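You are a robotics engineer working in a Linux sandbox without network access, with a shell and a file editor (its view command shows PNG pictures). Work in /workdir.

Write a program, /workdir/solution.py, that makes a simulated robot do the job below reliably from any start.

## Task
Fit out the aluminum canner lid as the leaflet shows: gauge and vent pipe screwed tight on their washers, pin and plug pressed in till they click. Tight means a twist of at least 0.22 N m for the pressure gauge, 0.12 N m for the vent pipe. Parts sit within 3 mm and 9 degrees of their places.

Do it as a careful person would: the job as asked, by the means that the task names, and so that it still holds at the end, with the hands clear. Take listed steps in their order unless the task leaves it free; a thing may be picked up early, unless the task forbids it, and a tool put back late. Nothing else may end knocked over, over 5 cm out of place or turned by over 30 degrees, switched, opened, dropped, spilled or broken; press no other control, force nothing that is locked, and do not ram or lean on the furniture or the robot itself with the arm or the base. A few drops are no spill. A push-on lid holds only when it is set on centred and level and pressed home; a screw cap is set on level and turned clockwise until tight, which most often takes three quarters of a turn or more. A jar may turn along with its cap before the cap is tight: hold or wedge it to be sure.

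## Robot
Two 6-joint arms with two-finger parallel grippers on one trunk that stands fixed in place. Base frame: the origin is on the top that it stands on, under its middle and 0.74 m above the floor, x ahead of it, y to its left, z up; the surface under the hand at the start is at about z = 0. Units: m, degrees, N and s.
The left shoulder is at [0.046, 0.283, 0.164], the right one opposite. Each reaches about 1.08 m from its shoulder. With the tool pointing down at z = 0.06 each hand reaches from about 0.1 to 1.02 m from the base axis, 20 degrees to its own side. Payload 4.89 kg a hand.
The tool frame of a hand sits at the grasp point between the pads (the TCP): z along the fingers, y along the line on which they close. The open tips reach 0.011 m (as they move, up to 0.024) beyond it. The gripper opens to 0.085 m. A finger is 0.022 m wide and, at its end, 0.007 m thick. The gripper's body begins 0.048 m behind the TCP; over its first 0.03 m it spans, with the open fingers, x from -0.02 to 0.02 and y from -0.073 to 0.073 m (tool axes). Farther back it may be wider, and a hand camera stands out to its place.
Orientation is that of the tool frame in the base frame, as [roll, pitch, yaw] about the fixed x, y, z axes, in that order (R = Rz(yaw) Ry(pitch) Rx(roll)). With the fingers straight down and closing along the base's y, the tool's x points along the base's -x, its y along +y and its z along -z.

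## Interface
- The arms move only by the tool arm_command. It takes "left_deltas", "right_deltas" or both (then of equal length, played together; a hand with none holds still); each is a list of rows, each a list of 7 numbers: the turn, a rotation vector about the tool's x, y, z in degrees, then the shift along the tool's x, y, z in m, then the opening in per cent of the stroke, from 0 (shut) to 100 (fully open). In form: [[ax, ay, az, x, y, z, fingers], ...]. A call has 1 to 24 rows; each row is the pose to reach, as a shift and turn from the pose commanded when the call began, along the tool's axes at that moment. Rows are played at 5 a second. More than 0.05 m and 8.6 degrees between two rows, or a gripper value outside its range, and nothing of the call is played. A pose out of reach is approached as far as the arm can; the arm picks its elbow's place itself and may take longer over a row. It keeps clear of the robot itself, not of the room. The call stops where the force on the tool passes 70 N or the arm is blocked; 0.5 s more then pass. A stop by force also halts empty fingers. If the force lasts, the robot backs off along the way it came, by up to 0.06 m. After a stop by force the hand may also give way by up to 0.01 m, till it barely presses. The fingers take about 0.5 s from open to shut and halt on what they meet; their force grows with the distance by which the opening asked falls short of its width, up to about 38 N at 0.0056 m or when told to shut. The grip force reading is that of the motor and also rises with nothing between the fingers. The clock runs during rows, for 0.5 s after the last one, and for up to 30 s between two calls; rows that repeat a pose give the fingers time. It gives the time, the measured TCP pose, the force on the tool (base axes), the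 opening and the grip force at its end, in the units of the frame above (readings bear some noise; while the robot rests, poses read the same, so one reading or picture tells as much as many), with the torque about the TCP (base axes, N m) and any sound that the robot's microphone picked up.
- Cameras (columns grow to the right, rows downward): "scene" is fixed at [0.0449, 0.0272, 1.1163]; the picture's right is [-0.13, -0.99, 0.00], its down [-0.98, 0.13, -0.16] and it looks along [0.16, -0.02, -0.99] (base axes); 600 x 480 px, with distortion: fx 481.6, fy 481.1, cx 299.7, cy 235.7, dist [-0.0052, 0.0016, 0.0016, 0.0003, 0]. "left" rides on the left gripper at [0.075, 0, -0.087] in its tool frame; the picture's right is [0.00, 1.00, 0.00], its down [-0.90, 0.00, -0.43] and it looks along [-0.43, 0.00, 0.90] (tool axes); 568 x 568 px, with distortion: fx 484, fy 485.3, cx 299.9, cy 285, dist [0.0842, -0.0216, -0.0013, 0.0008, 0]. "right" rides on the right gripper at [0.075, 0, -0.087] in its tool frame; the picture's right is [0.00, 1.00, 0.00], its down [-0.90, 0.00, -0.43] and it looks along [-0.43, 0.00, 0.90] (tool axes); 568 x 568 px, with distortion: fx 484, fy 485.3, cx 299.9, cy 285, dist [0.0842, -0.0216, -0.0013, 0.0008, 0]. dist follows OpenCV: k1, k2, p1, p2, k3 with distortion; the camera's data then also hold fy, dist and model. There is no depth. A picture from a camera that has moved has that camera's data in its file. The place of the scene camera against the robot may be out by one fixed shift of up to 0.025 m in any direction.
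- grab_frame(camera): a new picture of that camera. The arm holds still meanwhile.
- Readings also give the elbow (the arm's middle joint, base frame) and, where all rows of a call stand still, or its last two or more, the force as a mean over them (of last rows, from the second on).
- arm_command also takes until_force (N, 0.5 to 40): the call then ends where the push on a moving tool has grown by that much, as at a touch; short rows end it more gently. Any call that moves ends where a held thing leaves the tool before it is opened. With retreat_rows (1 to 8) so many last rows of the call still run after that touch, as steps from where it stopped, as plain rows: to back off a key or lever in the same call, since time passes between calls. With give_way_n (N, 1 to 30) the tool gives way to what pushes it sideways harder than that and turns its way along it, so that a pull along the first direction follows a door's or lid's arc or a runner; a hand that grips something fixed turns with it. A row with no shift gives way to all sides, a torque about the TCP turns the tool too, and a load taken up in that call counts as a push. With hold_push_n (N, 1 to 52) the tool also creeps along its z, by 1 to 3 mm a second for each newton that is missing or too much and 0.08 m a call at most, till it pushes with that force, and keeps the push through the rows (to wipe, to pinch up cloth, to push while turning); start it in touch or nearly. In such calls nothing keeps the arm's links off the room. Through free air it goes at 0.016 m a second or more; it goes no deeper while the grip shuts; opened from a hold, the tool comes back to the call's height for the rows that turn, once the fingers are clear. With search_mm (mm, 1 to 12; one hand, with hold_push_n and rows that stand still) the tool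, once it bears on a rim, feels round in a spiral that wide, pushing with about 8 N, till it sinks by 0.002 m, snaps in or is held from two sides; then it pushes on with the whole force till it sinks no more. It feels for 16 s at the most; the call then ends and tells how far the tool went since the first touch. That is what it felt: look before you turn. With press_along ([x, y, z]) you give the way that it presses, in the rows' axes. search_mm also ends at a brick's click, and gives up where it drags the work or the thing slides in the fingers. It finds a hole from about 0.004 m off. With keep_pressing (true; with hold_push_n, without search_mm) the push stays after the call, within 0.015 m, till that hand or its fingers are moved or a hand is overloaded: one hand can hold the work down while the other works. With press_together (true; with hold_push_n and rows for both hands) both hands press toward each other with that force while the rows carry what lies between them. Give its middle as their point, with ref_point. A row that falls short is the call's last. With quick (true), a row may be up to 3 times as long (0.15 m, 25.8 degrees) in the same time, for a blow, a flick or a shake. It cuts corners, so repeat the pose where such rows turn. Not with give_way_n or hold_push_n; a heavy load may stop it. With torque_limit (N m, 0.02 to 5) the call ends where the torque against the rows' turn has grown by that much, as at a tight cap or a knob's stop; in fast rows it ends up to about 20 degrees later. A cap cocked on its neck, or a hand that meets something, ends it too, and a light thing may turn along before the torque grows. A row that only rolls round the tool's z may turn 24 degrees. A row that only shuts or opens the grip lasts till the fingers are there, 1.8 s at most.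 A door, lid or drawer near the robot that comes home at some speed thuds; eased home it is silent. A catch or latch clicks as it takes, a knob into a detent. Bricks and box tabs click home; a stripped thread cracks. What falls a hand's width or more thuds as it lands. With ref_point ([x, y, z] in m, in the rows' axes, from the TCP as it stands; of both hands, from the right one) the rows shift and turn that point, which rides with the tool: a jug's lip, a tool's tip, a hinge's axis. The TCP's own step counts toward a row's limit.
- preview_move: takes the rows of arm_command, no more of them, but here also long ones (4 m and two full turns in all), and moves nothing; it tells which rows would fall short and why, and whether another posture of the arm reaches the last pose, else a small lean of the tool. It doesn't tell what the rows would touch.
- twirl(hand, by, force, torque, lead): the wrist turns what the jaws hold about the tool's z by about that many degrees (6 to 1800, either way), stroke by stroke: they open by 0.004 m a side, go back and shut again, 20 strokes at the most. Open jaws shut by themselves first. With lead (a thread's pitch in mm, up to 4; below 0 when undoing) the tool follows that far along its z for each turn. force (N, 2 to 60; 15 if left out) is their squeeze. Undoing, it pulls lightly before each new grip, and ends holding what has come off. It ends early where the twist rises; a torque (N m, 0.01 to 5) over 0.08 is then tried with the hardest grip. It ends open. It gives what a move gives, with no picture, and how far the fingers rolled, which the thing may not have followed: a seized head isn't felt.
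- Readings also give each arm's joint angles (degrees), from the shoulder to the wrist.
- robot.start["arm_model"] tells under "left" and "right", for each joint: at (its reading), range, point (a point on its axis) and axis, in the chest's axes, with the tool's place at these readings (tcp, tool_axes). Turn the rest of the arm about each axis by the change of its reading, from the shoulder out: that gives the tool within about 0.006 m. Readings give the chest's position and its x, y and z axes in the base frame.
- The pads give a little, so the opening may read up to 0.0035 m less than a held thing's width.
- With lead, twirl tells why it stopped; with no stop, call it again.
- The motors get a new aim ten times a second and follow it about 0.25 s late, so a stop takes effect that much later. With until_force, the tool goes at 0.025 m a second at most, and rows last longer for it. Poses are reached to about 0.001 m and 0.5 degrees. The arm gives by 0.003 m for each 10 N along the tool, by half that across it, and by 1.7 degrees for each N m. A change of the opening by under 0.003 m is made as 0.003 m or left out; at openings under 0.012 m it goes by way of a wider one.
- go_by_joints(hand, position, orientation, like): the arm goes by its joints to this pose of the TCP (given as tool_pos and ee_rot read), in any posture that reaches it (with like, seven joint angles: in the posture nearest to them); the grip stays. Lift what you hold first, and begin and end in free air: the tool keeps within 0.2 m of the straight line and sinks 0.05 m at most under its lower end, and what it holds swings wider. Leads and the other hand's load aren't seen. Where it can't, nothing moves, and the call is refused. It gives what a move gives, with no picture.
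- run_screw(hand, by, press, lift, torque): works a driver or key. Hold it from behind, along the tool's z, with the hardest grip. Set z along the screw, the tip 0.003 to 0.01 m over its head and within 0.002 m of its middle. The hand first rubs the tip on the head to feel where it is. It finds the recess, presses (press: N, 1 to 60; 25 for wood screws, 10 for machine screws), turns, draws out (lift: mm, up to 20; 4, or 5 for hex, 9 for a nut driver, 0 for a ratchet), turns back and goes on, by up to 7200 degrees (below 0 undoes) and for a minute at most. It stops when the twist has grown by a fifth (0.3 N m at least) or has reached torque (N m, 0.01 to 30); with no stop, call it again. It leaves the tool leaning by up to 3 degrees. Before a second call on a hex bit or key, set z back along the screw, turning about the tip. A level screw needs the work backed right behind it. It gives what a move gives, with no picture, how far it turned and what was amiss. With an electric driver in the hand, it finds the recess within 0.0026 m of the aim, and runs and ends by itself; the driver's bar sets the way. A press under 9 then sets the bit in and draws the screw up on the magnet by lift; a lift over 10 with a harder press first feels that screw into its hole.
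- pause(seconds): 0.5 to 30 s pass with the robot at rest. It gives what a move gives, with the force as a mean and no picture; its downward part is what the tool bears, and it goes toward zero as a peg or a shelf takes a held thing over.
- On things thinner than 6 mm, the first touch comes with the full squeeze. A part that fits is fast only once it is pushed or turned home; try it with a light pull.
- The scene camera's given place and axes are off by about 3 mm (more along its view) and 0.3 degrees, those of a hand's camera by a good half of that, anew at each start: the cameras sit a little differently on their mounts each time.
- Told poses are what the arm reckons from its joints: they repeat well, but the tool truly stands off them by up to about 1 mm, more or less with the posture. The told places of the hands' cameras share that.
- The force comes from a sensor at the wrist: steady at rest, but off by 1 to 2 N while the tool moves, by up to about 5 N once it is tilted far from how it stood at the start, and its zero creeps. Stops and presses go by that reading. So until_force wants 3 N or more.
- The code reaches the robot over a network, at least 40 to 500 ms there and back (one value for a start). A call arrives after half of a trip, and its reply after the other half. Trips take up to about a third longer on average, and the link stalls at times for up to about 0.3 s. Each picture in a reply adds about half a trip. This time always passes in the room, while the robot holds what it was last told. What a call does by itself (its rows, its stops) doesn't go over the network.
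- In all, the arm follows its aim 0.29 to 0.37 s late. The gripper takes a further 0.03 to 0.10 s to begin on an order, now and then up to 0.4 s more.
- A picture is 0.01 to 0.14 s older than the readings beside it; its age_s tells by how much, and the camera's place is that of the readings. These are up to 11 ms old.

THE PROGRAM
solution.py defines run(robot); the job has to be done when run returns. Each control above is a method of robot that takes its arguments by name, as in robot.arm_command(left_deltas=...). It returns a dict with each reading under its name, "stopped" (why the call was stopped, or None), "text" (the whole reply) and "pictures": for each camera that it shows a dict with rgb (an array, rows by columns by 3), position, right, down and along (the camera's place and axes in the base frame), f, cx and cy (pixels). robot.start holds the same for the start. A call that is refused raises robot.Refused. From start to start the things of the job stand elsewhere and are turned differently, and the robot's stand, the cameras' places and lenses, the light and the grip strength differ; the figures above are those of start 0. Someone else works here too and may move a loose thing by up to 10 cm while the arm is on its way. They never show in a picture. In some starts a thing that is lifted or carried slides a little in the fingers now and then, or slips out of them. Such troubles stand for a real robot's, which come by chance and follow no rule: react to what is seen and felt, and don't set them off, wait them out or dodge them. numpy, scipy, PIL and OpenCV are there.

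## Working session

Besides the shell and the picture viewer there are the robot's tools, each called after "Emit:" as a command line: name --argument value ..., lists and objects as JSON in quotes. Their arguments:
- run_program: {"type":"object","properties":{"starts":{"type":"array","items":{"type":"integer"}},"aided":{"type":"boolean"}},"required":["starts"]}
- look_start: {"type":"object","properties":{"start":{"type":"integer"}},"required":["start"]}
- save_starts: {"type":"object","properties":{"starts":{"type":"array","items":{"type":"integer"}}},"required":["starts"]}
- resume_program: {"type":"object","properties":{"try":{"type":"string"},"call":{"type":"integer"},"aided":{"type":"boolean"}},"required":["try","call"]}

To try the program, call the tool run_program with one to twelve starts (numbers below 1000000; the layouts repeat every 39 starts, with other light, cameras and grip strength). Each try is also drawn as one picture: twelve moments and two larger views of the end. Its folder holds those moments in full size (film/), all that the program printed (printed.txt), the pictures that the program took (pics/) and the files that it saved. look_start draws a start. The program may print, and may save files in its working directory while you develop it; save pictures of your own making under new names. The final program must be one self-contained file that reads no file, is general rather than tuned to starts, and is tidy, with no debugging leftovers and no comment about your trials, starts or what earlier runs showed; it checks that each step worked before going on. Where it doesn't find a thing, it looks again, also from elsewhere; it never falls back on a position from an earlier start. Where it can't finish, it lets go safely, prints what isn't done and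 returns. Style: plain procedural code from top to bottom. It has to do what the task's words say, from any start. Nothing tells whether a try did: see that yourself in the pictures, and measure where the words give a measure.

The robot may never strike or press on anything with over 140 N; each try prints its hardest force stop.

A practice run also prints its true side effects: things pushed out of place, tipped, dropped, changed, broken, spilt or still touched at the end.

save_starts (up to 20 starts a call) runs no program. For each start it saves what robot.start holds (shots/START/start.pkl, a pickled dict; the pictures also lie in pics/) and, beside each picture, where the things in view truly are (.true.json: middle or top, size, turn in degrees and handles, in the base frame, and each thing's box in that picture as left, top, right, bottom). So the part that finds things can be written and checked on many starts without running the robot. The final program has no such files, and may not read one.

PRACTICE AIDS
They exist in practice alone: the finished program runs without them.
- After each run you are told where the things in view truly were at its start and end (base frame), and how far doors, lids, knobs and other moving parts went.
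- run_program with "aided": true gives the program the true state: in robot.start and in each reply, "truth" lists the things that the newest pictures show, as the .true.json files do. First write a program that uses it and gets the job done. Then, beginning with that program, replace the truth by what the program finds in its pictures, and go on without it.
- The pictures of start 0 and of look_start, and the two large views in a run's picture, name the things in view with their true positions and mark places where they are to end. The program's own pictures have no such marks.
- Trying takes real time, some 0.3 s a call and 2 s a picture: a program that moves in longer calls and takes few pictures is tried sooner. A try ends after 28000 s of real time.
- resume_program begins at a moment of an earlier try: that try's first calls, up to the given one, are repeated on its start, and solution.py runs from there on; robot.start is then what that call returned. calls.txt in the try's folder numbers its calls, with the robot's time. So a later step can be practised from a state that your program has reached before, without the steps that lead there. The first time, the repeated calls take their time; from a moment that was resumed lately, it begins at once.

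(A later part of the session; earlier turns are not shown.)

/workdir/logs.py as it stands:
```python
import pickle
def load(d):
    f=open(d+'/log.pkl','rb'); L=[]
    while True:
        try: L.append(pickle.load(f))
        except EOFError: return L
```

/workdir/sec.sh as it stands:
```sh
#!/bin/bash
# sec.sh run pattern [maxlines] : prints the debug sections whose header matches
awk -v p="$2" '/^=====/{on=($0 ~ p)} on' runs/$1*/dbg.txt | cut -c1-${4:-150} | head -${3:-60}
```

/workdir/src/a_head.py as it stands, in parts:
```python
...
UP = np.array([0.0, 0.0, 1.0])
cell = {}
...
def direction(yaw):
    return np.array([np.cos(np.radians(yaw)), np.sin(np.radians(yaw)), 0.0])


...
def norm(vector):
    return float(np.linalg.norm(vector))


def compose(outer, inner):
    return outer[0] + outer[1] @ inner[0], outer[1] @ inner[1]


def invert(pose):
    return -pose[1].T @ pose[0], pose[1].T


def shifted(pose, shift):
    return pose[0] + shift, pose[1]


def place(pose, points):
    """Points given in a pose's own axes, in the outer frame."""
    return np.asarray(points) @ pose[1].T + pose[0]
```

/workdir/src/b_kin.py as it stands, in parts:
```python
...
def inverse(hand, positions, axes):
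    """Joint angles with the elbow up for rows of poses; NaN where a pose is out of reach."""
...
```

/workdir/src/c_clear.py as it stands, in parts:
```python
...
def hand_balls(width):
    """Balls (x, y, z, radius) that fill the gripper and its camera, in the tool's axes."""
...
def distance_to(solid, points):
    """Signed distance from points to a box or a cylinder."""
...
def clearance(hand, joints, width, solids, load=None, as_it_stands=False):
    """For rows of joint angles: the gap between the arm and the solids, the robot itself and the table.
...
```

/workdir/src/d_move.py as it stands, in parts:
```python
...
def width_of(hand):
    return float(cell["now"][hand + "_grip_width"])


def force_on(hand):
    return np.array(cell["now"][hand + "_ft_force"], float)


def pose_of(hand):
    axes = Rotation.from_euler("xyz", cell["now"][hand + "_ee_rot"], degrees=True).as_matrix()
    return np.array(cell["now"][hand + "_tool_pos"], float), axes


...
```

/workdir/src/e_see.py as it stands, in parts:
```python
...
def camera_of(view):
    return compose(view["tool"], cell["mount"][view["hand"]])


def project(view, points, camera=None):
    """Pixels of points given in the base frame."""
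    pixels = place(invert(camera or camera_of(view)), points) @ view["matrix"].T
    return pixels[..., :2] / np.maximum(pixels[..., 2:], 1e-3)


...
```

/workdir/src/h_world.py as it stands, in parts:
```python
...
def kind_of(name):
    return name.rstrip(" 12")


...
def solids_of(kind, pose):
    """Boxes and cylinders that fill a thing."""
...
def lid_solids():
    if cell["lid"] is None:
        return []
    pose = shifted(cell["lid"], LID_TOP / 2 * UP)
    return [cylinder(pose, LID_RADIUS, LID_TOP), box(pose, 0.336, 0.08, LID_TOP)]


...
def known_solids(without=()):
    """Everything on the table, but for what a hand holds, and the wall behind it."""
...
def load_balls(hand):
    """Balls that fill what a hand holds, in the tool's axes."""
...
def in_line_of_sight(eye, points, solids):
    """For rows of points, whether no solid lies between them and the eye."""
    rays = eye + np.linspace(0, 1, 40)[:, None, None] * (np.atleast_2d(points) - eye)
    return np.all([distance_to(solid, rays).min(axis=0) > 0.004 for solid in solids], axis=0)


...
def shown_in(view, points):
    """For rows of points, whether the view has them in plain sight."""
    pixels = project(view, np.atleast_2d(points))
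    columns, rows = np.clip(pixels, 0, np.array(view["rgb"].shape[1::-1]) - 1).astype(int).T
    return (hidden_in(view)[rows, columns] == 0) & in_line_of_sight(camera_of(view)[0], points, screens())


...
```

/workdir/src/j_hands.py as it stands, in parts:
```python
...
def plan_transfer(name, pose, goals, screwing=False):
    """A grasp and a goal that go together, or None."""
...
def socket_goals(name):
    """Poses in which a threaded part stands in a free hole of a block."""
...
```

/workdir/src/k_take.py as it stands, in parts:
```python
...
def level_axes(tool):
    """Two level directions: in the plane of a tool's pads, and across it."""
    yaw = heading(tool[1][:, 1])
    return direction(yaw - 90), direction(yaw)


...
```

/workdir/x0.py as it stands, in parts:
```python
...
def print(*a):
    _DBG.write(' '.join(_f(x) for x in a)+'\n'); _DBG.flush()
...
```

```bash
cd /workdir && cat mock.py | head -60; cat >> off.py <<'E'
def state(G,run,n,upto=None):
    import logs
    d=glob.glob('/workdir/runs/'+run)[0]; L=logs.load(d); cell=G['cell']
    cell.update(pickle.load(open(f'{d}/state_{n}.pkl','rb'))); cell['now']=[r for k,_,r in L[:(upto or n)+1] if k!='grab_frame'][-1]
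    i=max(i for i in range((upto or n)+1) if L[i][0]=='grab_frame'); h=L[i][1]['camera']; now=cell['now']
    cell['now']=[r for k,_,r in L[:i] if k!='grab_frame'][-1]; cell['last view']=G['make_view'](h,L[i][2]['pictures'][h]); cell['now']=now
    return L
def truth(L,name,upto=None):
    return [t for _,_,r in L[:upto] for t in r.get('truth') or [] if t['name']==name]
E
cat > t23.py <<'E'
import off,numpy as np,sys
G=off.load(); globals().update({k:v for k,v in G.items() if not k.startswith('__')})
for run,n,name in (('031_start8',224,'vent'),('031_start12',251,'gauge')):
    L=off.state(G,run,n); pose=cell['things'][name]
    grasp,goal=plan_transfer(name,pose,socket_goals(name)); hand=grasp['hand']
    cell.update({'held':name,'holder':hand,'in hand':invert(grasp['later'])}); w=grasp['width']
    tool=compose(goal,grasp['later']); target=goal[0]; print(hand,tool[0],tool[1][:,2],tool[1][:,0],inverse(hand,*tool),'inhand',cell['in hand'][0]*1e3)
    load=solids_of(name,cell['in hand']); ring=target + 0.011 * np.array([direction(angle) for angle in range(0, 360, 60)]); along,across=level_axes(tool)
    for up in (0.03,0.05,0.08,0.11):
      s=''
      for a in (-.07,-.04,-.02,0,.02,.04,.07):
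        for b in (-.07,-.04,0,.04,.07):
            shift=up*UP+a*along+b*across
            trial = {**cell["last view"], "hand": hand, "tool": shifted(tool, shift), "width": w}
            blinds = [(compose(trial["tool"], pose), half) for pose, half in load]
            s+='P' if np.abs(project(trial, ring) - 284).max() >= 250 else 'F' if not shown_in(trial, ring).all() else 'L' if not in_line_of_sight(camera_of(trial)[0], ring, blinds).all() else 'C' if clearance(hand, inverse(hand, *trial["tool"]), w, known_solids(), load_balls(hand))[0] <= 0.008 else '+'
        s+=' '
      print(up,s)
E
python3 t23.py
```

```text
import pickle,json,sys,numpy as np
from scipy.spatial.transform import Rotation
class Mock:
    class Refused(Exception): pass
    def __init__(s,G,start):
        s.G=G; s.start=pickle.load(open(f'/workdir/shots/{start}/start.pkl','rb')); s.r=dict(s.start); s.rows=0; s.pics=0
        T={}
        for c in ['scene','left','right']:
            for t in json.load(open(f'/workdir/shots/{start}/pics/000_{c}.true.json'))['things']: T[(t['name'],tuple(t['centre']))]=t
        s.start['truth']=s.r['truth']=list(T.values())
    def arm_command(s,**k):
        s.r=dict(s.r); s.r['stopped']=None
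        for h in ('left','right'):
            if h+'_deltas' in k:
                rows=np.array(k[h+'_deltas']); s.rows+=len(rows)
                a=np.vstack([np.zeros(7),rows]); Rs=Rotation.from_rotvec(a[:,:3],degrees=True)
                assert np.linalg.norm(np.diff(a[:,3:6],axis=0),axis=1).max()<0.05 and np.degrees((Rs[:-1].inv()*Rs[1:]).magnitude()).max()<8.6
                p=np.array(s.r[h+'_tool_pos']); R=Rotation.from_euler('xyz',s.r[h+'_ee_rot'],degrees=True)
                p=p+R.apply(rows[-1,3:6]); R=R*Rs[-1]
                s.r[h+'_tool_pos']=p; s.r[h+'_ee_rot']=R.as_euler('xyz',degrees=True)
                s.r[h+'_joint angles']=np.insert(s.G['inverse'](h,p,R.as_matrix())[0],2,0); s.r[h+'_grip_width']=rows[-1,6]*0.00085
        return s.r
    def grab_frame(s,camera): s.pics+=1; return dict(truth=s.start['truth'],pictures={})
if __name__=='__main__':
    import time,os
    src=open('solution.py').read(); os.chdir('/tmp')
    for st in map(int,sys.argv[1:]):
        G={}; exec(src,G); m=Mock(G,st); t=time.time(); G['run'](m); print('start',st,'rows',m.rows,'pics',m.pics,'cpu',round(time.time()-t,1))
left [0.35 0.19 0.05] [-0.95  0.25 -0.17] [-0.17  0.04  0.98] [[15.87 43.23 93.46 56.7  89.14  0.15]] inhand [-26.1    0.    24.66]
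0.03 PPPPP PPPPP PPPPP PFFFF FFFFF FFFFF FFFFF 
0.05 PPPPP PPPPP PPPPP PPPPP FFFFF FFFFF FFFFF 
0.08 PPPPP PPPPP PPPPP PPPPP PPPPP FFFFF FFFFF 
0.11 PPPPP PPPPP PPPPP PPPPP PPPPP FFFFF FFFFF 
left [0.34 0.3  0.06] [-0.98  0.   -0.17] [-0.17  0.    0.98] [[ -1.56  36.49 104.78  61.27  91.53  -0.27]] inhand [-38.85   0.    18.58]
0.03 PPPPP PPPPP PPPPP PPPPP FFLFF FFLFF FFLFF 
0.05 PPPPP PPPPP PPPPP PPPPP PPPPP FFLFF FFLFF 
0.08 PPPPP PPPPP PPPPP PPPPP PPPPP FLLLF FLLLF 
0.11 PPPPP PPPPP PPPPP PPPPP PPPPP PPPPP FLLLF 
```

```bash
cd /workdir && ./sec.sh 031_start11 "gauge" 100 150 | grep -v "tighten\|stroke"
```

```text
===== gauge # 235 t 579 wall 1102 cpu 28
  inspect gauge 0.84 0.86 [163.7 218.7 11.7] [-0.4 -0.0 -1.1] 90 1.0
      true-belief [-0.7 -0.7 0.3] tilt 90 90 yaw 149.0 149
  pick gauge right 0.86 [-0.8 0.2 0.0] lean 30 open 0.066 worth 0.38
      true-belief [0.1 -0.9 0.3] tilt 90 90 yaw 149.0 150
  at [-0.5 -0.   0.7] |#244 p [170.3 232.4 25.1] F [-2.2 1.3 1.0] Tz 0.19 w 66.0  
  gripped |#245 p [170.3 232.5 25.2] F [-2.5 1.5 1.2] Tz 0.19 w 54.8  
     inhand gripped (tool) [-0.0 0.4 0.5] tilt 90 90 z [0.0 23.0]
     inhand lifted (tool) [0.2 0.1 1.5] tilt 90 90 z [60.0 83.0]
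  peek [0.0 0.0 30.0]
     inhand peek (tool) [1.2 2.0 2.3] tilt 7 0 z [31.0 119.0]
  hole [-1.5 -1.2 0.0]
     touch 17.2 push [0.4 0.3 4.3] moved -0.0
  insert 0 0 short 13.3 |#254 p [321.9 188.2 76.5] F [0.4 0.2 1.6] Tz 0.03 w 54.5  
     inhand  (tool) [0.4 1.6 2.9] tilt 7 0 z [15.0 102.0]
     touch 17.5 push [0.2 0.0 3.6] moved 0.1
  insert 2 0 short 13.4 |#259 p [322.8 189.8 76.6] F [1.0 0.2 0.5] Tz 0.08 w 54.5  
     inhand  (tool) [0.8 1.3 2.5] tilt 7 0 z [15.0 103.0]
     touch 17.3 push [-0.4 0.1 3.6] moved 0.1
  insert -2 0 short 13.2 |#264 p [320.6 186.5 76.4] F [0.6 0.3 0.7] Tz 0.03 w 54.5  
     inhand  (tool) [0.7 2.0 2.3] tilt 7 0 z [15.0 103.0]
     touch 17.4 push [-0.4 -0.6 4.1] moved -0.0
  insert 0 1.5 short 13.4 |#269 p [320.1 188.8 76.6] F [1.1 0.1 0.5] Tz 0.08 w 54.5  
     inhand  (tool) [0.9 1.5 2.4] tilt 7 0 z [15.0 102.0]
     touch 17.1 push [0.3 -0.4 3.9] moved -0.0
  insert 0 -1.5 short 13.2 |#274 p [322.9 188.0 76.4] F [0.5 0.3 0.7] Tz 0.01 w 54.5  
     inhand  (tool) [0.8 1.3 2.2] tilt 7 0 z [15.0 102.0]
     touch 17.3 push [1.0 0.2 4.8] moved -0.0
  insert 4 0 short 13.3 |#279 p [324.6 191.1 76.5] F [1.1 0.1 0.9] Tz 0.04 w 54.5  
     inhand  (tool) [0.6 2.1 2.7] tilt 7 0 z [15.0 103.0]
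     touch 17.4 push [-1.3 -0.2 3.6] moved 0.0
  insert -4 0 short 13.4 |#284 p [319.8 184.4 76.6] F [0.1 0.8 0.7] Tz -0.02 w 54.5  
     inhand  (tool) [0.7 1.5 2.8] tilt 7 0 z [15.0 102.0]
     touch 17.3 push [0.6 0.7 3.7] moved -0.1
  insert 6 0 short 13.4 |#289 p [324.5 194.1 76.6] F [0.8 0.7 0.6] Tz 0.02 w 54.5  
     inhand  (tool) [1.0 1.8 2.0] tilt 7 0 z [15.0 102.0]
     touch 17.3 push [0.6 0.0 3.9] moved 0.0
  insert -6 0 short 13.3 |#294 p [319.1 182.9 76.5] F [0.8 0.0 0.4] Tz 0.06 w 54.5  
     inhand  (tool) [0.8 1.4 2.3] tilt 7 0 z [15.0 102.0]
Setback with the gauge: the gauge does not go in.
===== gauge # 296 t 668 wall 1295 cpu 30
     touch 4.6 push [-0.6 0.0 4.2] moved 0.1
  inspect gauge 0.85 0.86 [452.7 -431.1 11.7] [-0.1 0.4 -1.2] 90 0.8
      true-belief [-0.7 1.1 0.3] tilt 90 90 yaw 68.0 67
  pick gauge right 0.85 [0.9 0.4 0.0] lean 50 open 0.066 worth 0.51
      true-belief [-1.6 0.7 0.3] tilt 90 90 yaw 68.0 68
  at [ 0.3 -0.3  0.5] |#313 p [473.8 -439.1 23.5] F [-1.2 2.1 -0.5] Tz 0.11 w 66.5  
  gripped |#314 p [473.9 -439.0 23.7] F [-0.8 2.5 0.6] Tz 0.13 w 54.8  
     inhand gripped (tool) [1.1 0.2 2.0] tilt 90 90 z [0.0 23.0]
     inhand lifted (tool) [1.0 -0.2 2.1] tilt 90 90 z [59.0 82.0]
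  peek [0.0 0.0 30.0]
     inhand peek (tool) [0.9 -0.4 2.5] tilt 0 0 z [33.0 115.0]
  hole [0.4 0.5 0.0]
     touch 6.2 push [1.4 1.5 3.4] moved 0.0
  insert 0 0 short 2.2 |#323 p [380.4 191.6 71.2] F [0.6 -0.3 0.3] Tz 0.07 w 54.8  
     inhand  (tool) [0.6 -0.1 1.8] tilt 0 0 z [7.0 88.0]
  inspect gauge 0.79 0.82 [389.8 200.9 47.5] [0.1 -0.4 1.4] 0 0.9
      true-belief [-0.8 -0.9 0.5] tilt 0 0 yaw 135.0 135
  face -1.0 0.088 -0.58
  pick gauge right 0.96 [1.4 -2.4 0.0] lean 0 open 0.035 worth 2.78
      true-belief [-2.2 1.6 0.5] tilt 0 0 yaw 135.0 134
  at [ 0.2 -0.1 -0.7] |#336 p [391.4 198.3 82.8] F [-0.4 -1.0 0.8] Tz -0.01 w 35.2  
  gripped |#337 p [391.3 198.3 82.8] F [0.0 -1.0 0.0] Tz -0.01 w 22.7  
     inhand gripped (tool) [2.1 0.2 -1.2] tilt 0 0 z [7.0 88.0]
     inhand lifted (tool) [2.6 -0.2 -1.0] tilt 0 0 z [67.0 149.0]
  peek [-3.7 19.6 30.0]
     inhand peek (tool) [2.7 0.2 -0.8] tilt 0 0 z [51.0 133.0]
  seen red washer 0.78 [-1.2 0.2 0.0]
  offset [-1.3 0.4 0.0]
     touch 14.3 push [0.6 -1.5 3.5] moved -0.0
  insert 0 0 short 10.3 |#346 p [442.5 -32.2 108.8] F [-0.7 -0.3 0.4] Tz 0.01 w 22.7  
     inhand  (tool) [1.9 -0.2 -0.2] tilt 0 0 z [33.0 114.0]
     touch 10.8 push [-0.3 0.5 -0.3] moved 1.3
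     touch 6.3 push [-1.2 -0.1 3.6] moved 0.0
  insert 2 0 short 2.3 |#353 p [442.0 -29.9 100.8] F [-1.1 -0.8 0.3] Tz 0.0 w 22.7  
     inhand  (tool) [2.1 0.4 -1.2] tilt 0 0 z [25.0 106.0]
     SEATED gauge true-belief [-1.2 2.7 0.5] tilt 0 0 yaw -82.0 -79
```

```bash
cd /workdir && for s in 5 10 11 17; do echo "## $s"; grep -E "tighten|stroke|face|SEATED gauge" runs/031_start$s/dbg.txt | cut -c1-110 | awk '/tighten/{printf "%s ",$2;next}/stroke/{printf "\n %s Tz %s: ",$2,$13;next}{print "\n"$0}'; done | tr -s '\n' | cut -c1-120; grep -h -A3 "pick gauge.*lean 0 " runs/031_start{5,10,17}/dbg.txt | grep -E "pick|true"
```

```text
## 5
 |#301 Tz w: 
  twirl |#302 p [256.5 16.5 57.7] F [-0.1 -0.9 -0.4] Tz -0.02 w 25.9 the twist at the wrist rose to the torque
  face -1.0 0.129 -0.52
 202 Tz 0.03: 
 382 Tz 0.01: 
 563 Tz 0.02: 
 743 Tz 0.01: 
 922 Tz 0.03: 
 1087 Tz -0.16: 0.2 0.19 0.21 0.34 0.39 0.44 
     SEATED gauge true-belief [3.9 0.8 0.5] tilt 0 0 yaw 161.0 179
## 10
 |#320 Tz w: 
  twirl |#321 p [301.9 -191.7 57.5] F [0.6 -0.7 0.6] Tz -0.02 w 25.8 the twist at the wrist rose to the torque
  face -1.0 0.0 -0.61
 212 Tz 0.04: 
 392 Tz 0.04: 
 572 Tz 0.02: 
 752 Tz 0.03: 
 932 Tz 0.05: 
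 1074 Tz -0.16: 0.07 0.09 0.23 0.39 0.26 0.34 0.31 0.35 0.46 
     SEATED gauge true-belief [2.3 0.0 0.5] tilt 0 0 yaw -1.0 9
## 11
 |#230 Tz w: 
  twirl |#231 p [355.1 -48.7 57.7] F [-0.4 -0.2 0.2] Tz -0.02 w 26.0 the twist at the wrist rose to the torque
  face -1.0 0.088 -0.58
 220 Tz 0.03: 
 399 Tz 0.02: 
 580 Tz 0.03: 
 760 Tz 0.04: 
 939 Tz 0.02: 
 1076 Tz -0.25: 0.11 0.05 0.14 0.32 0.51 
     SEATED gauge true-belief [-1.2 2.7 0.5] tilt 0 0 yaw -82.0 -79
## 17
 |#256 Tz w: 
  twirl |#257 p [275.0 -62.0 58.1] F [-0.5 -0.1 -1.2] Tz -0.02 w 26.1 the twist at the wrist rose to the torqu
  face -1.0 0.077 -0.58
 208 Tz 0.05: 
 388 Tz 0.03: 
 568 Tz -0.01: 
 748 Tz 0.05: 
 928 Tz 0.03: 
 1074 Tz -0.18: 0.05 0.24 0.15 0.21 0.34 0.41 
     SEATED gauge true-belief [2.9 2.1 0.5] tilt 0 0 yaw 178.0 -178
  pick gauge left 0.96 [1.0 -1.5 0.0] lean 0 open 0.035 worth 2.74
      true-belief [-1.9 1.5 0.5] tilt 0 0 yaw 135.0 136
  pick gauge left 0.94 [-0.2 -2.1 0.0] lean 0 open 0.035 worth 2.76
      true-belief [0.1 2.1 0.5] tilt 0 0 yaw -90.0 -89
  pick gauge left 0.96 [1.0 -1.6 0.0] lean 0 open 0.035 worth 2.76
      true-belief [-2.4 1.1 0.5] tilt 0 0 yaw 137.0 136
```

```bash
cd /workdir && ./sec.sh 031_start13 "vent" 8 170; ./sec.sh 031_start2 "pin" 6 170;  ./sec.sh 031_start3 "gauge" 16 170; ./sec.sh 031_start5 "regulator" 14 170; ./sec.sh 031_start9 "pin" 50 170
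```

```text
===== vent # 211 t 454 wall 926 cpu 26
  inspect vent 0.82 0.84 [105.8 11.3 9.3] [-1.0 -0.1 -1.9] 90 1.7
      true-belief [-0.8 -0.3 -0.3] tilt 90 90 yaw -4.0 -5
Setback with the vent: the vent cannot be reached.
===== vent # 216 t 469 wall 953 cpu 29
  inspect vent 0.82 0.84 [105.7 11.7 9.3] [-0.4 -0.4 -1.5] 90 0.7
      true-belief [-0.7 -0.7 -0.3] tilt 90 90 yaw -4.0 -5
Setback with the vent: the vent cannot be reached.
===== pin # 96 t 228 wall 425 cpu 17
  inspect pin 0.82 0.82 [173.4 394.1 8.5] [0.1 -0.1 0.1] 90 0.8
      true-belief [0.6 -0.1 0.5] tilt 90 90 yaw -103.0 166
Setback with the pin: the pin cannot be reached.
===== pin # 103 t 249 wall 458 cpu 20
  inspect pin 0.79 0.8 [173.3 394.3 8.5] [-0.2 0.0 -0.2] 90 0.7
===== gauge # 228 t 528 wall 1082 cpu 27
  inspect gauge 0.88 0.9 [354.5 305.7 11.7] [-0.3 0.1 -1.8] 90 0.2
      true-belief [-0.5 0.3 0.3] tilt 90 90 yaw 108.0 108
  pick gauge left 0.82 [0.6 0.0 0.0] lean 70 open 0.066 worth -0.42
      true-belief [-1.1 0.2 0.3] tilt 90 90 yaw 108.0 110
     touch 7.9 push [-1.4 -1.1 2.8] moved 1.4
     touch 6.0 push [1.7 1.1 4.1] moved -0.1
  at [5.  3.4 2.9] |#244 p [381.7 320.0 21.7] F [-2.2 -2.5 2.9] Tz -0.05 w 66.0  
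  gripped |#244 p [381.7 320.0 21.7] F [-2.2 -2.5 2.9] Tz -0.05 w 66.0  
Setback with the gauge: the fingers missed the gauge.
===== gauge # 247 t 575 wall 1151 cpu 29
  inspect gauge 0.88 0.89 [354.4 306.5 11.7] [0.0 -0.4 -0.8] 90 2.0
      true-belief [-0.4 -0.5 0.3] tilt 90 90 yaw 108.0 110
  pick gauge left 0.82 [0.4 -0.5 0.0] lean 70 open 0.066 worth -0.33
      true-belief [-0.8 -0.0 0.3] tilt 90 90 yaw 108.0 110
     touch 6.1 push [0.6 0.2 1.7] moved 0.9
===== regulator # 416 t 1036 wall 1984 cpu 52
  inspect regulator 0.59 0.59 [162.7 -382.1 23.5] [0.1 0.1 0.3] 0 0.0
      true-belief [0.3 -0.9 0.5] tilt 0 0 yaw 15.0 0
  pick regulator left 0.31 [-0.2 -0.3 0.0] lean 30 open 0.032 worth 0.63
      true-belief [0.5 -0.6 0.5] tilt 0 0 yaw 15.0 0
Setback with the regulator: the regulator is no longer where it was.
===== regulator # 423 t 1050 wall 2003 cpu 54
  inspect regulator 0.59 0.6 [163.0 -382.1 23.5] [0.0 0.0 0.1] 0 0.0
      true-belief [0.0 -0.9 0.5] tilt 0 0 yaw 15.0 0
  pick regulator left 0.31 [-0.4 -0.3 0.0] lean 30 open 0.032 worth 0.67
      true-belief [0.4 -0.6 0.5] tilt 0 0 yaw 15.0 0
Setback with the regulator: the regulator is no longer where it was.
===== regulator # 430 t 1062 wall 2022 cpu 55
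  inspect regulator 0.6 0.61 [162.6 -382.3 23.5] [-0.1 -0.2 -0.2] 0 0.0
===== pin # 95 t 213 wall 411 cpu 17
  inspect pin 0.89 0.9 [314.5 345.3 8.5] [0.0 -0.0 -0.5] 90 0.8
      true-belief [-0.5 -0.3 0.5] tilt 90 90 yaw -29.0 -119
  pick pin right 0.89 [-0.5 0.3 0.0] lean 10 open 0.029 worth 0.13
      true-belief [0.0 -0.6 0.5] tilt 90 90 yaw -29.0 -119
  at [ 0.6 -0.2  0.3] |#107 p [300.5 353.1 28.4] F [0.1 -0.3 -0.1] Tz 0.05 w 29.2  
  gripped |#108 p [300.3 353.2 28.2] F [0.4 -0.3 0.0] Tz 0.04 w 16.8  
     inhand gripped (tool) [-0.0 -0.8 -0.4] tilt 90 90 z [0.0 17.0]
     inhand lifted (tool) [54.4 -37.5 50.1] tilt 90 90 z [-3.0 20.0]
Setback with the pin: the pin has slipped out of the fingers.
===== pin # 111 t 257 wall 477 cpu 19
  survey for pin
  inspect pin 0.88 0.9 [257.2 334.4 8.5] [-0.2 -0.0 -0.9] 90 0.9
      true-belief [-0.2 -0.4 0.5] tilt 90 90 yaw 157.0 156
  pick pin left 0.85 [-0.1 -0.2 0.0] lean 70 open 0.023 worth -1.04
      true-belief [-0.1 -0.1 0.5] tilt 90 90 yaw 157.0 157
     touch 4.4 push [0.1 0.1 0.0] moved 1.6
     touch 2.8 push [1.1 1.5 2.2] moved 1.0
  at [1.2 2.3 0.8] |#154 p [269.3 362.0 21.0] F [-2.2 0.6 -0.6] Tz 0.18 w 23.2  
  gripped |#154 p [269.3 362.0 21.0] F [-2.2 0.6 -0.6] Tz 0.18 w 23.2  
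Setback with the pin: the fingers missed the pin.
===== pin # 157 t 389 wall 706 cpu 30
  inspect pin 0.84 0.88 [257.2 334.1 8.5] [-0.0 0.4 -0.9] 90 3.8
      true-belief [-0.2 -0.1 0.5] tilt 90 90 yaw 157.0 156
  pick pin left 0.85 [-0.2 -0.0 0.0] lean 70 open 0.023 worth -0.93
      true-belief [-0.1 -0.1 0.5] tilt 90 90 yaw 157.0 156
     touch 3.3 push [-0.1 -0.2 0.1] moved 0.6
     touch 1.8 push [1.3 1.7 4.0] moved 0.4
  at [0.2 1.4 1.1] |#170 p [268.5 360.9 21.3] F [-2.2 -0.2 1.4] Tz 0.13 w 23.6  
  gripped |#171 p [268.6 361.0 21.5] F [-2.8 -0.3 0.4] Tz 0.19 w 16.8  
     inhand gripped (tool) [-0.2 -0.1 1.7] tilt 90 90 z [-3.0 21.0]
     inhand lifted (tool) [-0.4 -0.3 1.5] tilt 90 90 z [55.0 79.0]
  peek [0.0 0.0 30.0]
Setback with the pin: no free way for the left arm.
```

```bash
cd /workdir && cat > t24.py <<'E'
import off,numpy as np,sys
G=off.load(); globals().update({k:v for k,v in G.items() if not k.startswith('__')})
for run,n,i,h in (('031_start3',228,243,'left'),('031_start9',111,153,'left'),('031_start5',None,81,'right'),('031_start5',None,85,'right'),('031_start5',None,126,'right'),('031_start10',None,190,'right')):
    import glob,re
    ns=sorted(int(re.findall(r'state_(\d+)',f)[0]) for f in glob.glob(f'runs/{run}/state_*')); n=max(k for k in ns if k<=i)
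    L=off.state(G,run,n,i); tool=pose_of(h); w=width_of(h); B=hand_balls(w); c=place(tool,B[:,:3]); low=c[:,2]-B[:,3]; k=low.argmin()
    print(run,i,tool[0]*1e3,'x,y,z up',tool[1][2],'w',w,'lowest',round(low[k]*1e3,1),B[k]*1e3,force_on(h),cell['now'][h+'_ft_torque'])
    for nm,p in list(cell['things'].items())+[('lid',0)]:
        if nm=='leaflet':continue
        S=lid_solids() if nm=='lid' else solids_of(kind_of(nm),p)
        d=np.min([distance_to(s,c)-B[:,3] for s in S],axis=0)
        if d.min()<0.006: print('     ',nm,round(d.min()*1e3,1),B[d.argmin()]*1e3)
E
python3 t24.py; ./sec.sh 031_start5 "plug" 60 150; ./sec.sh 031_start10 "pin" 40 150 | tail -22
```

```text
031_start3 243 [381.4 319.8  21. ] x,y,z up [ 0.94 -0.   -0.35] w 0.066 lowest 5.7 [-7.5  36.5  13.74  3.5 ] [ 0.3 -0.9  4.1] [0.3, -0.29, -0.07]
031_start9 153 [268.6 361.3  20.9] x,y,z up [ 0.94 -0.   -0.35] w 0.0232 lowest 3.2 [-7.5  15.1  20.51  3.5 ] [-1.5  1.7  0.5] [-0.01, -0.09, 0.11]
031_start5 81 [ 412.3 -462.8   21.8] x,y,z up [ 0.93  0.01 -0.36] w 0.0212 lowest 3.8 [ -7.5  -14.1   20.61   3.5 ] [-0.6  1.2 -1.4] [0.02, -0.15, -0.08]
031_start5 85 [ 412.8 -464.7   21.9] x,y,z up [ 0.94 -0.01 -0.35] w 0.0212 lowest 4.0 [-7.5  14.1  20.61  3.5 ] [ 0.3 -0.5 -0.6] [0.09, -0.04, 0.15]
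031_start5 126 [194.1 -14.3  49.1] x,y,z up [ 0.93  0.   -0.36] w 0.0216 lowest 31.1 [ -7.5  -14.3   20.59   3.5 ] [4.4 8.2 6. ] [0.18, -0.25, 0.12]
      lid 1.1 [ -7.5  -14.3   20.59   3.5 ]
031_start10 190 [ 234.7 -149.    49.3] x,y,z up [ 0.93  0.01 -0.36] w 0.0167 lowest 31.1 [ -7.5  -11.85  20.77   3.5 ] [-4.  -0.5  1.7] [0.27, -0.41, 0.11]
      lid 1.1 [ -7.5  -11.85  20.77   3.5 ]
===== plug # 1 t 1 wall 2 cpu 1
mount right 32 [-1.1 -0.4 1.5 -0.3 0.1 0.0 257.3 -32.5 179.7] 0.19
mount left 32 [0.1 0.4 -0.7 -0.0 0.1 0.0 257.3 -32.2 179.9] 0.28
{'leaflet': [622, 69, 50], 'block 1': [480, -266, 9], 'block 2': [341, 251, 9], 'ring 1': [265, 384, 5], 'ring 2': [372, 375, 5], 'gauge': [311, 164, 
===== plug # 62 t 165 wall 282 cpu 14
  inspect plug 0.84 0.85 [444.8 -207.0 10.0] [0.0 -0.2 -1.3] 180 0.0
      true-belief [0.2 0.0 0.0] tilt 180 180 yaw 105.0 0
  pick plug right 0.87 [-0.5 -0.3 0.0] lean 20 open 0.034 worth -0.23
      true-belief [0.7 0.4 0.0] tilt 180 180 yaw 105.0 0
  at [ 0.3  0.1 -0. ] |#74 p [442.2 -198.4 27.9] F [-0.3 0.7 0.0] Tz 0.01 w 33.7  
  gripped |#75 p [442.2 -198.3 28.1] F [-0.1 0.8 -0.5] Tz 0.0 w 21.2  
     inhand gripped (tool) [0.3 0.4 0.1] tilt 180 179 z [0.0 20.0]
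     inhand lifted (tool) [-0.1 -0.2 0.0] tilt 180 180 z [60.0 80.0]
     touch 4.6 push [-0.3 1.9 -0.8] moved 0.0
     touch 2.9 push [-4.6 -2.4 -3.8] moved -0.4
     touch 4.9 push [0.6 0.2 0.0] moved 0.2
     touch 5.1 push [0.1 0.7 -0.3] moved 0.8
     touch 5.3 push [1.2 1.5 -2.0] moved 0.8
     touch 4.1 push [0.7 0.1 -0.4] moved 0.1
     touch 4.5 push [0.4 0.5 -2.3] moved 0.9
     touch 5.3 push [0.4 1.5 -0.9] moved 1.5
  inspect plug 0.86 0.86 [428.2 -454.9 11.0] [0.0 0.1 -0.2] 90 0.9
      true-belief [-0.2 -0.1 0.0] tilt 90 90 yaw -49.0 131
  pick plug right 0.7 [-0.4 -0.1 0.0] lean 20 open 0.034 worth -0.05
      true-belief [0.2 -0.0 0.0] tilt 90 90 yaw -49.0 125
  at [-0.1  0.   0. ] |#107 p [442.7 -444.6 27.9] F [-0.6 0.0 0.1] Tz -0.03 w 34.0  
  gripped |#108 p [442.7 -444.6 27.9] F [-0.4 -0.1 0.0] Tz -0.04 w 21.6  
     inhand gripped (tool) [0.1 0.2 -0.1] tilt 90 90 z [-2.0 24.0]
     inhand lifted (tool) [0.3 -0.1 0.3] tilt 90 90 z [59.0 84.0]
  peek [49.6 49.4 30.0]
     inhand peek (tool) [-0.1 0.1 0.3] tilt 6 0 z [49.0 72.0]
  offset [-0.5 -0.6 0.0]
     touch 12.5 push [3.1 -1.3 2.3] moved 0.4
    press |#118 p [195.5 -17.2 57.3] F [2.6 -1.1 2.4] Tz 0.03 w 22.0  
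    press |#119 p [195.5 -17.2 56.3] F [2.7 -0.9 3.9] Tz 0.04 w 22.0  
    press |#120 p [195.9 -17.0 55.4] F [2.6 -0.9 6.3] Tz 0.04 w 22.0  
    press |#121 p [195.7 -17.1 54.8] F [2.5 -1.2 7.8] Tz 0.04 w 22.0  
    press |#122 p [195.8 -17.2 53.9] F [2.4 -0.8 11.1] Tz 0.07 w 22.0  
    press |#123 p [195.9 -16.9 53.0] F [2.3 -1.4 14.4] Tz 0.02 w 22.0  
  insert 0 0 short 3.8 |#123 p [195.9 -16.9 53.0] F [2.3 -1.4 14.4] Tz 0.02 w 22.0  
     inhand  (tool) [-0.0 -0.1 -0.1] tilt 5 1 z [24.0 46.0]
    press |#124 p [195.5 -17.1 51.0] F [1.1 -2.0 13.8] Tz -0.02 w 22.0  
    press |#125 p [194.7 -15.8 49.5] F [7.1 7.6 10.0] Tz 0.01 w 21.6  {'heard': 'snap'}
     SEATED plug true-belief [-0.8 2.6 1.0] tilt 1 0 yaw 56.0 180
      true-belief [-0.1 -0.3 0.5] tilt 90 90 yaw 83.0 -6
  pick pin right 0.84 [-0.0 -0.1 0.0] lean 20 open 0.029 worth -0.21
      true-belief [-0.1 -0.2 0.5] tilt 90 90 yaw 83.0 -7
  at [-0.   0.3 -0.1] |#172 p [187.6 158.5 28.0] F [1.0 0.0 -0.6] Tz 0.05 w 28.6  
  gripped |#173 p [187.5 158.5 28.0] F [1.0 0.2 -0.6] Tz 0.04 w 16.7  
     inhand gripped (tool) [0.2 -0.0 -0.7] tilt 90 90 z [0.0 17.0]
     inhand lifted (tool) [0.1 0.1 -0.6] tilt 90 90 z [60.0 77.0]
  peek [0.0 0.0 50.0]
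     inhand peek (tool) [-0.0 0.3 -0.5] tilt 1 0 z [69.0 94.0]
  offset [0.3 0.0 0.0]
     touch 11.7 push [0.6 0.0 3.3] moved -0.8
    press |#183 p [234.7 -151.1 58.5] F [-2.2 -1.4 6.3] Tz 0.07 w 16.7  
    press |#184 p [234.4 -150.9 56.7] F [-2.4 -1.6 6.1] Tz 0.04 w 16.7  
    press |#185 p [234.7 -151.0 55.8] F [-2.6 -1.5 7.0] Tz 0.08 w 16.7  
    press |#186 p [234.9 -151.0 54.5] F [-2.6 -1.5 10.8] Tz 0.09 w 16.7  
    press |#187 p [234.9 -151.0 54.2] F [-2.8 -1.3 13.0] Tz 0.12 w 16.7  
    press |#188 p [234.8 -150.8 53.5] F [-2.7 -1.9 15.4] Tz 0.06 w 16.7  
  insert 0 0 short 3.4 |#188 p [234.8 -150.8 53.5] F [-2.7 -1.9 15.4] Tz 0.06 w 16.7  
     inhand  (tool) [0.1 0.3 -0.8] tilt 0 1 z [21.0 46.0]
    press |#189 p [234.6 -150.7 51.1] F [-1.7 -1.0 13.5] Tz 0.22 w 16.7  
    press |#190 p [234.7 -149.0 49.3] F [-4.0 -0.5 1.7] Tz 0.11 w 16.7  the force on the tool passed its limit at 70 {'heard': 'snap'}
     SEATED pin true-belief [2.4 4.1 1.0] tilt 0 0 yaw 36.0 10
```

```bash
cd /workdir && python3 - <<'E'
import logs,numpy as np
np.set_printoptions(precision=1,suppress=True,linewidth=200)
def show(run,rng,h):
    L=logs.load('runs/'+run)
    for i in rng:
        n,k,r=L[i]
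        if n!='arm_command': continue
        rows=np.array(k[h+'_deltas']); print(i,len(rows),rows[-1,3:6]*1e3,k.get('until_force'),'t',r['time'],np.array(r[h+'_tool_pos'])*1e3,r[h+'_ee_rot'],r[h+'_ft_force'],r[h+'_ft_torque'],(r['stopped'] or '')[25:60])
    return L
L=show('031_start5',range(78,86),'right'); print(L[81][2]['stopped']); print(L[81][2]['right_joint angles'])
L=show('031_start3',range(238,245),'left');print(L[243][2]['left_joint angles'])
L=show('031_start9',range(147,155),'left');print(L[153][2]['left_joint angles'])
E
```

```text
78 12 [-138.9   37.    39.2] None t 226.5 [ 412.4 -462.8   51.2] [179.8, -69.8, 45.2] [-0.4, -0.2, -0.2] [0.04, -0.01, 0.05] 
79 2 [-14.6  -0.1   5.4] None t 227.8 [ 412.5 -462.4   35.3] [-180.0, -69.9, 45.0] [-0.3, -0.7, -0.6] [0.09, -0.04, 0.11] 
80 10 [-16.9   0.    6.2] 3.5 t 230.6 [ 412.9 -462.4   21.8] [179.6, -69.4, 45.4] [-0.3, -0.1, -0.1] [0.03, -0.02, 0.03] hand): the force on the tool change
81 2 [-1.4 -0.   0.5] None t 232.1 [ 412.3 -462.8   21.8] [179.2, -69.0, 45.6] [-0.6, 1.2, -1.4] [0.02, -0.15, -0.08] and): the force on the tool passed 
82 3 [-4.2 -0.1  1.7] 3.5 t 233.8 [ 412.8 -464.7   20.1] [-178.4, -68.9, 42.6] [2.5, -4.1, -5.5] [0.54, -0.28, 0.34] and): the force on the tool changed
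83 2 [-1.4  0.   0.5] None t 235.7 [ 411.9 -465.7   20.5] [-179.0, -68.0, 43.5] [-4.9, -3.1, -4.4] [0.31, -0.26, -0.06] and): the force on the tool passed 
84 3 [-2.2 -1.8  3.5] 3.5 t 237.1 [ 412.6 -464.9   22.1] [179.9, -69.4, 44.7] [-0.1, 1.2, 1.7] [-0.12, 0.07, -0.03] and): the force on the tool changed
85 2 [-1.4 -0.   0.5] None t 238.5 [ 412.8 -464.7   21.9] [-178.9, -69.4, 43.4] [0.3, -0.5, -0.6] [0.09, -0.04, 0.15] and): the force on the tool passed 
stopped in row 2 (right hand): the force on the tool passed its limit at 70 N (the readings are from after the stop); the commanded pose is now the measured one
[-75.3, 15.4, 0.0, 154.3, 117.3, 36.0, 31.5]
239 2 [-0.7  1.7 29.9] None t 564.3 [399.9 333.3  29.1] [179.7, -70.0, -144.7] [-1.4, -2.0, 0.0] [0.01, 0.08, -0.04] 
240 7 [ 0.1 -0.2 30.2] 3.5 t 566.4 [382.8 320.6  21.9] [179.6, -69.9, -144.7] [-1.9, -2.3, 0.0] [0.01, 0.05, -0.04] nd): the force on the tool changed 
241 2 [ 0.  -0.   1.5] None t 567.5 [381.6 320.   21.5] [-179.5, -70.0, -145.5] [-2.8, -3.1, 2.8] [0.18, -0.13, -0.03] 
242 2 [-0.4  0.3  6.4] 3.5 t 568.6 [381.4 319.7  21. ] [-179.7, -69.6, -145.2] [-1.9, -2.0, -0.1] [-0.02, 0.05, 0.0] nd): the force on the tool changed 
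243 2 [ 0.  -0.   1.5] None t 569.7 [381.4 319.8  21. ] [-180.0, -69.7, -145.0] [0.3, -0.9, 4.1] [0.3, -0.29, -0.07] 
244 2 [-0.   0.  -1.5] None t 570.8 [381.7 320.   21.7] [180.0, -70.0, -145.0] [-2.2, -2.5, 2.9] [0.2, -0.16, -0.05] 
[-18.7, 33.0, 0.0, 112.3, 76.4, 74.7, 5.8]
147 8 [-214.8    0.8   81.6] None t 376.4 [289.3 412.   38.7] [179.1, -70.2, -112.8] [-2.2, 0.2, -1.5] [-0.2, 0.0, 0.13] 
149 2 [ 1.7 -1.4 29.4] None t 378.0 [279.2 385.7  30.5] [-179.7, -70.1, -113.6] [-2.6, 0.2, -1.7] [-0.26, 0.0, 0.19] 
150 7 [-0.1 -0.1 30.1] 3.5 t 380.3 [269.8 363.6  21.5] [-179.7, -69.9, -113.5] [-1.9, 0.0, -0.8] [-0.2, -0.01, 0.12] nd): the force on the tool changed 
151 2 [ 0.  -0.   1.5] None t 381.5 [269.2 362.   21.5] [-179.8, -70.0, -113.4] [-2.5, 0.3, -1.7] [-0.26, 0.01, 0.16] 
152 1 [ 0.2 -0.   2.9] 3.5 t 382.7 [269.3 361.9  21.5] [-179.8, -70.0, -113.5] [-2.1, -0.1, -1.1] [-0.18, 0.0, 0.12] nd): the force on the tool changed 
153 2 [-0.  -0.   1.5] None t 383.9 [268.6 361.3  20.9] [-179.9, -69.6, -113.5] [-1.5, 1.7, 0.5] [-0.01, -0.09, 0.11] 
154 2 [ 0.   0.  -1.5] None t 385.1 [269.3 362.   21. ] [-179.8, -69.8, -113.4] [-2.2, 0.6, -0.6] [-0.16, -0.03, 0.18] 
[-50.3, 18.6, 0.0, 141.4, 91.2, 74.7, 5.8]
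```

```bash
cd /workdir && cat > db.py <<'E'
import glob,json,pickle,logs,numpy as np,os,re
DB={}
def add(s,t):
    d=DB.setdefault(s,[])
    for o in d:
        if o['name']==t['name'] and (t['name']!='weight ring' or np.linalg.norm(np.array(o['centre'])-t['centre'])<0.02 or sum(x['name']=='weight ring' for x in d)==2): return
    d.append(t)
for s in range(39):
    for c in ('scene','left','right'):
        for t in json.load(open(f'shots/{s}/pics/000_{c}.true.json'))['things']: add(s,t)
for d in sorted(glob.glob('runs/*_start*')):
    s=int(re.findall(r'start(\d+)',d)[0])%39
    if not os.path.exists(d+'/log.pkl') or os.path.getsize(d+'/log.pkl')<1e6: continue
    f=open(d+'/log.pkl','rb')
    for i in range(60):
        try: n,k,r=pickle.load(f)
        except Exception: break
        if i==0 and r['time']>1: break
        for t in r.get('truth') or []: add(s,t)
pickle.dump(DB,open('db.pkl','wb'))
names=['lock pin','safety plug','vent pipe','pressure gauge','weight regulator','red washer','blue washer','aluminum lid','leaflet','fitting block','washer block']
for s in range(39):
    m=[n for n in names if not any(t['name']==n for t in DB[s])]+['ring']*(2-sum(t['name']=='weight ring' for t in DB[s]))
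    if m: print(s,m)
print(DB[2][-1])
E
python3 db.py; du -sh runs; df -h . | tail -1; ./sec.sh 031_start10 "plug" 22 150 | tail -17
```

```text
15 ['vent pipe']
20 ['fitting block', 'washer block']
22 ['pressure gauge']
24 ['lock pin']
27 ['weight regulator']
31 ['pressure gauge', 'fitting block', 'washer block']
33 ['fitting block']
37 ['pressure gauge', 'fitting block', 'washer block']
{'name': 'pressure gauge', 'centre': [0.099, 0.275, 0.012], 'size': [0.055, 0.023, 0.081], 'yaw': -1.0, 'tilt': 90, 'foot_top_z': [0.0, 0.023]}
2.7G	runs
/dev/vda        252G  4.4G   77G   6% /
  inspect plug 0.86 0.86 [379.3 -495.6 10.0] [0.1 -0.0 -0.3] 0 0.0
      true-belief [-0.3 0.6 0.0] tilt 0 0 yaw 34.0 0
  pick plug right 0.87 [0.2 -0.1 0.0] lean 0 open 0.034 worth 2.18
      true-belief [-0.6 0.7 0.0] tilt 0 0 yaw 34.0 0
  at [ 0.  -0.3  0.5] |#75 p [379.6 -496.0 34.3] F [0.0 -0.2 -0.7] Tz 0.0 w 34.0  
  gripped |#76 p [379.6 -496.0 34.2] F [-0.2 -0.3 -0.8] Tz 0.01 w 12.9  
Setback with the plug: the fingers missed the plug.
===== plug # 79 t 195 wall 319 cpu 14
  survey for plug
  inspect plug 0.85 0.85 [299.2 -486.2 10.0] [0.1 -0.0 -0.4] 180 0.0
      true-belief [-0.2 0.2 0.0] tilt 180 180 yaw 61.0 0
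  pick plug left 0.8 [-0.7 0.8 0.0] lean 20 open 0.034 worth -0.29
      true-belief [0.5 -0.6 0.0] tilt 180 180 yaw 61.0 0
  at [-0.2  0.2 -0.4] |#117 p [295.9 -476.3 27.5] F [0.6 -0.8 0.9] Tz -0.02 w 34.0  
  gripped |#118 p [295.8 -476.3 27.6] F [0.6 -1.0 1.0] Tz -0.01 w 20.7  
     inhand gripped (tool) [-1.0 0.4 0.0] tilt 180 180 z [0.0 20.0]
     inhand lifted (tool) [-0.9 0.2 0.3] tilt 180 180 z [60.0 80.0]
```

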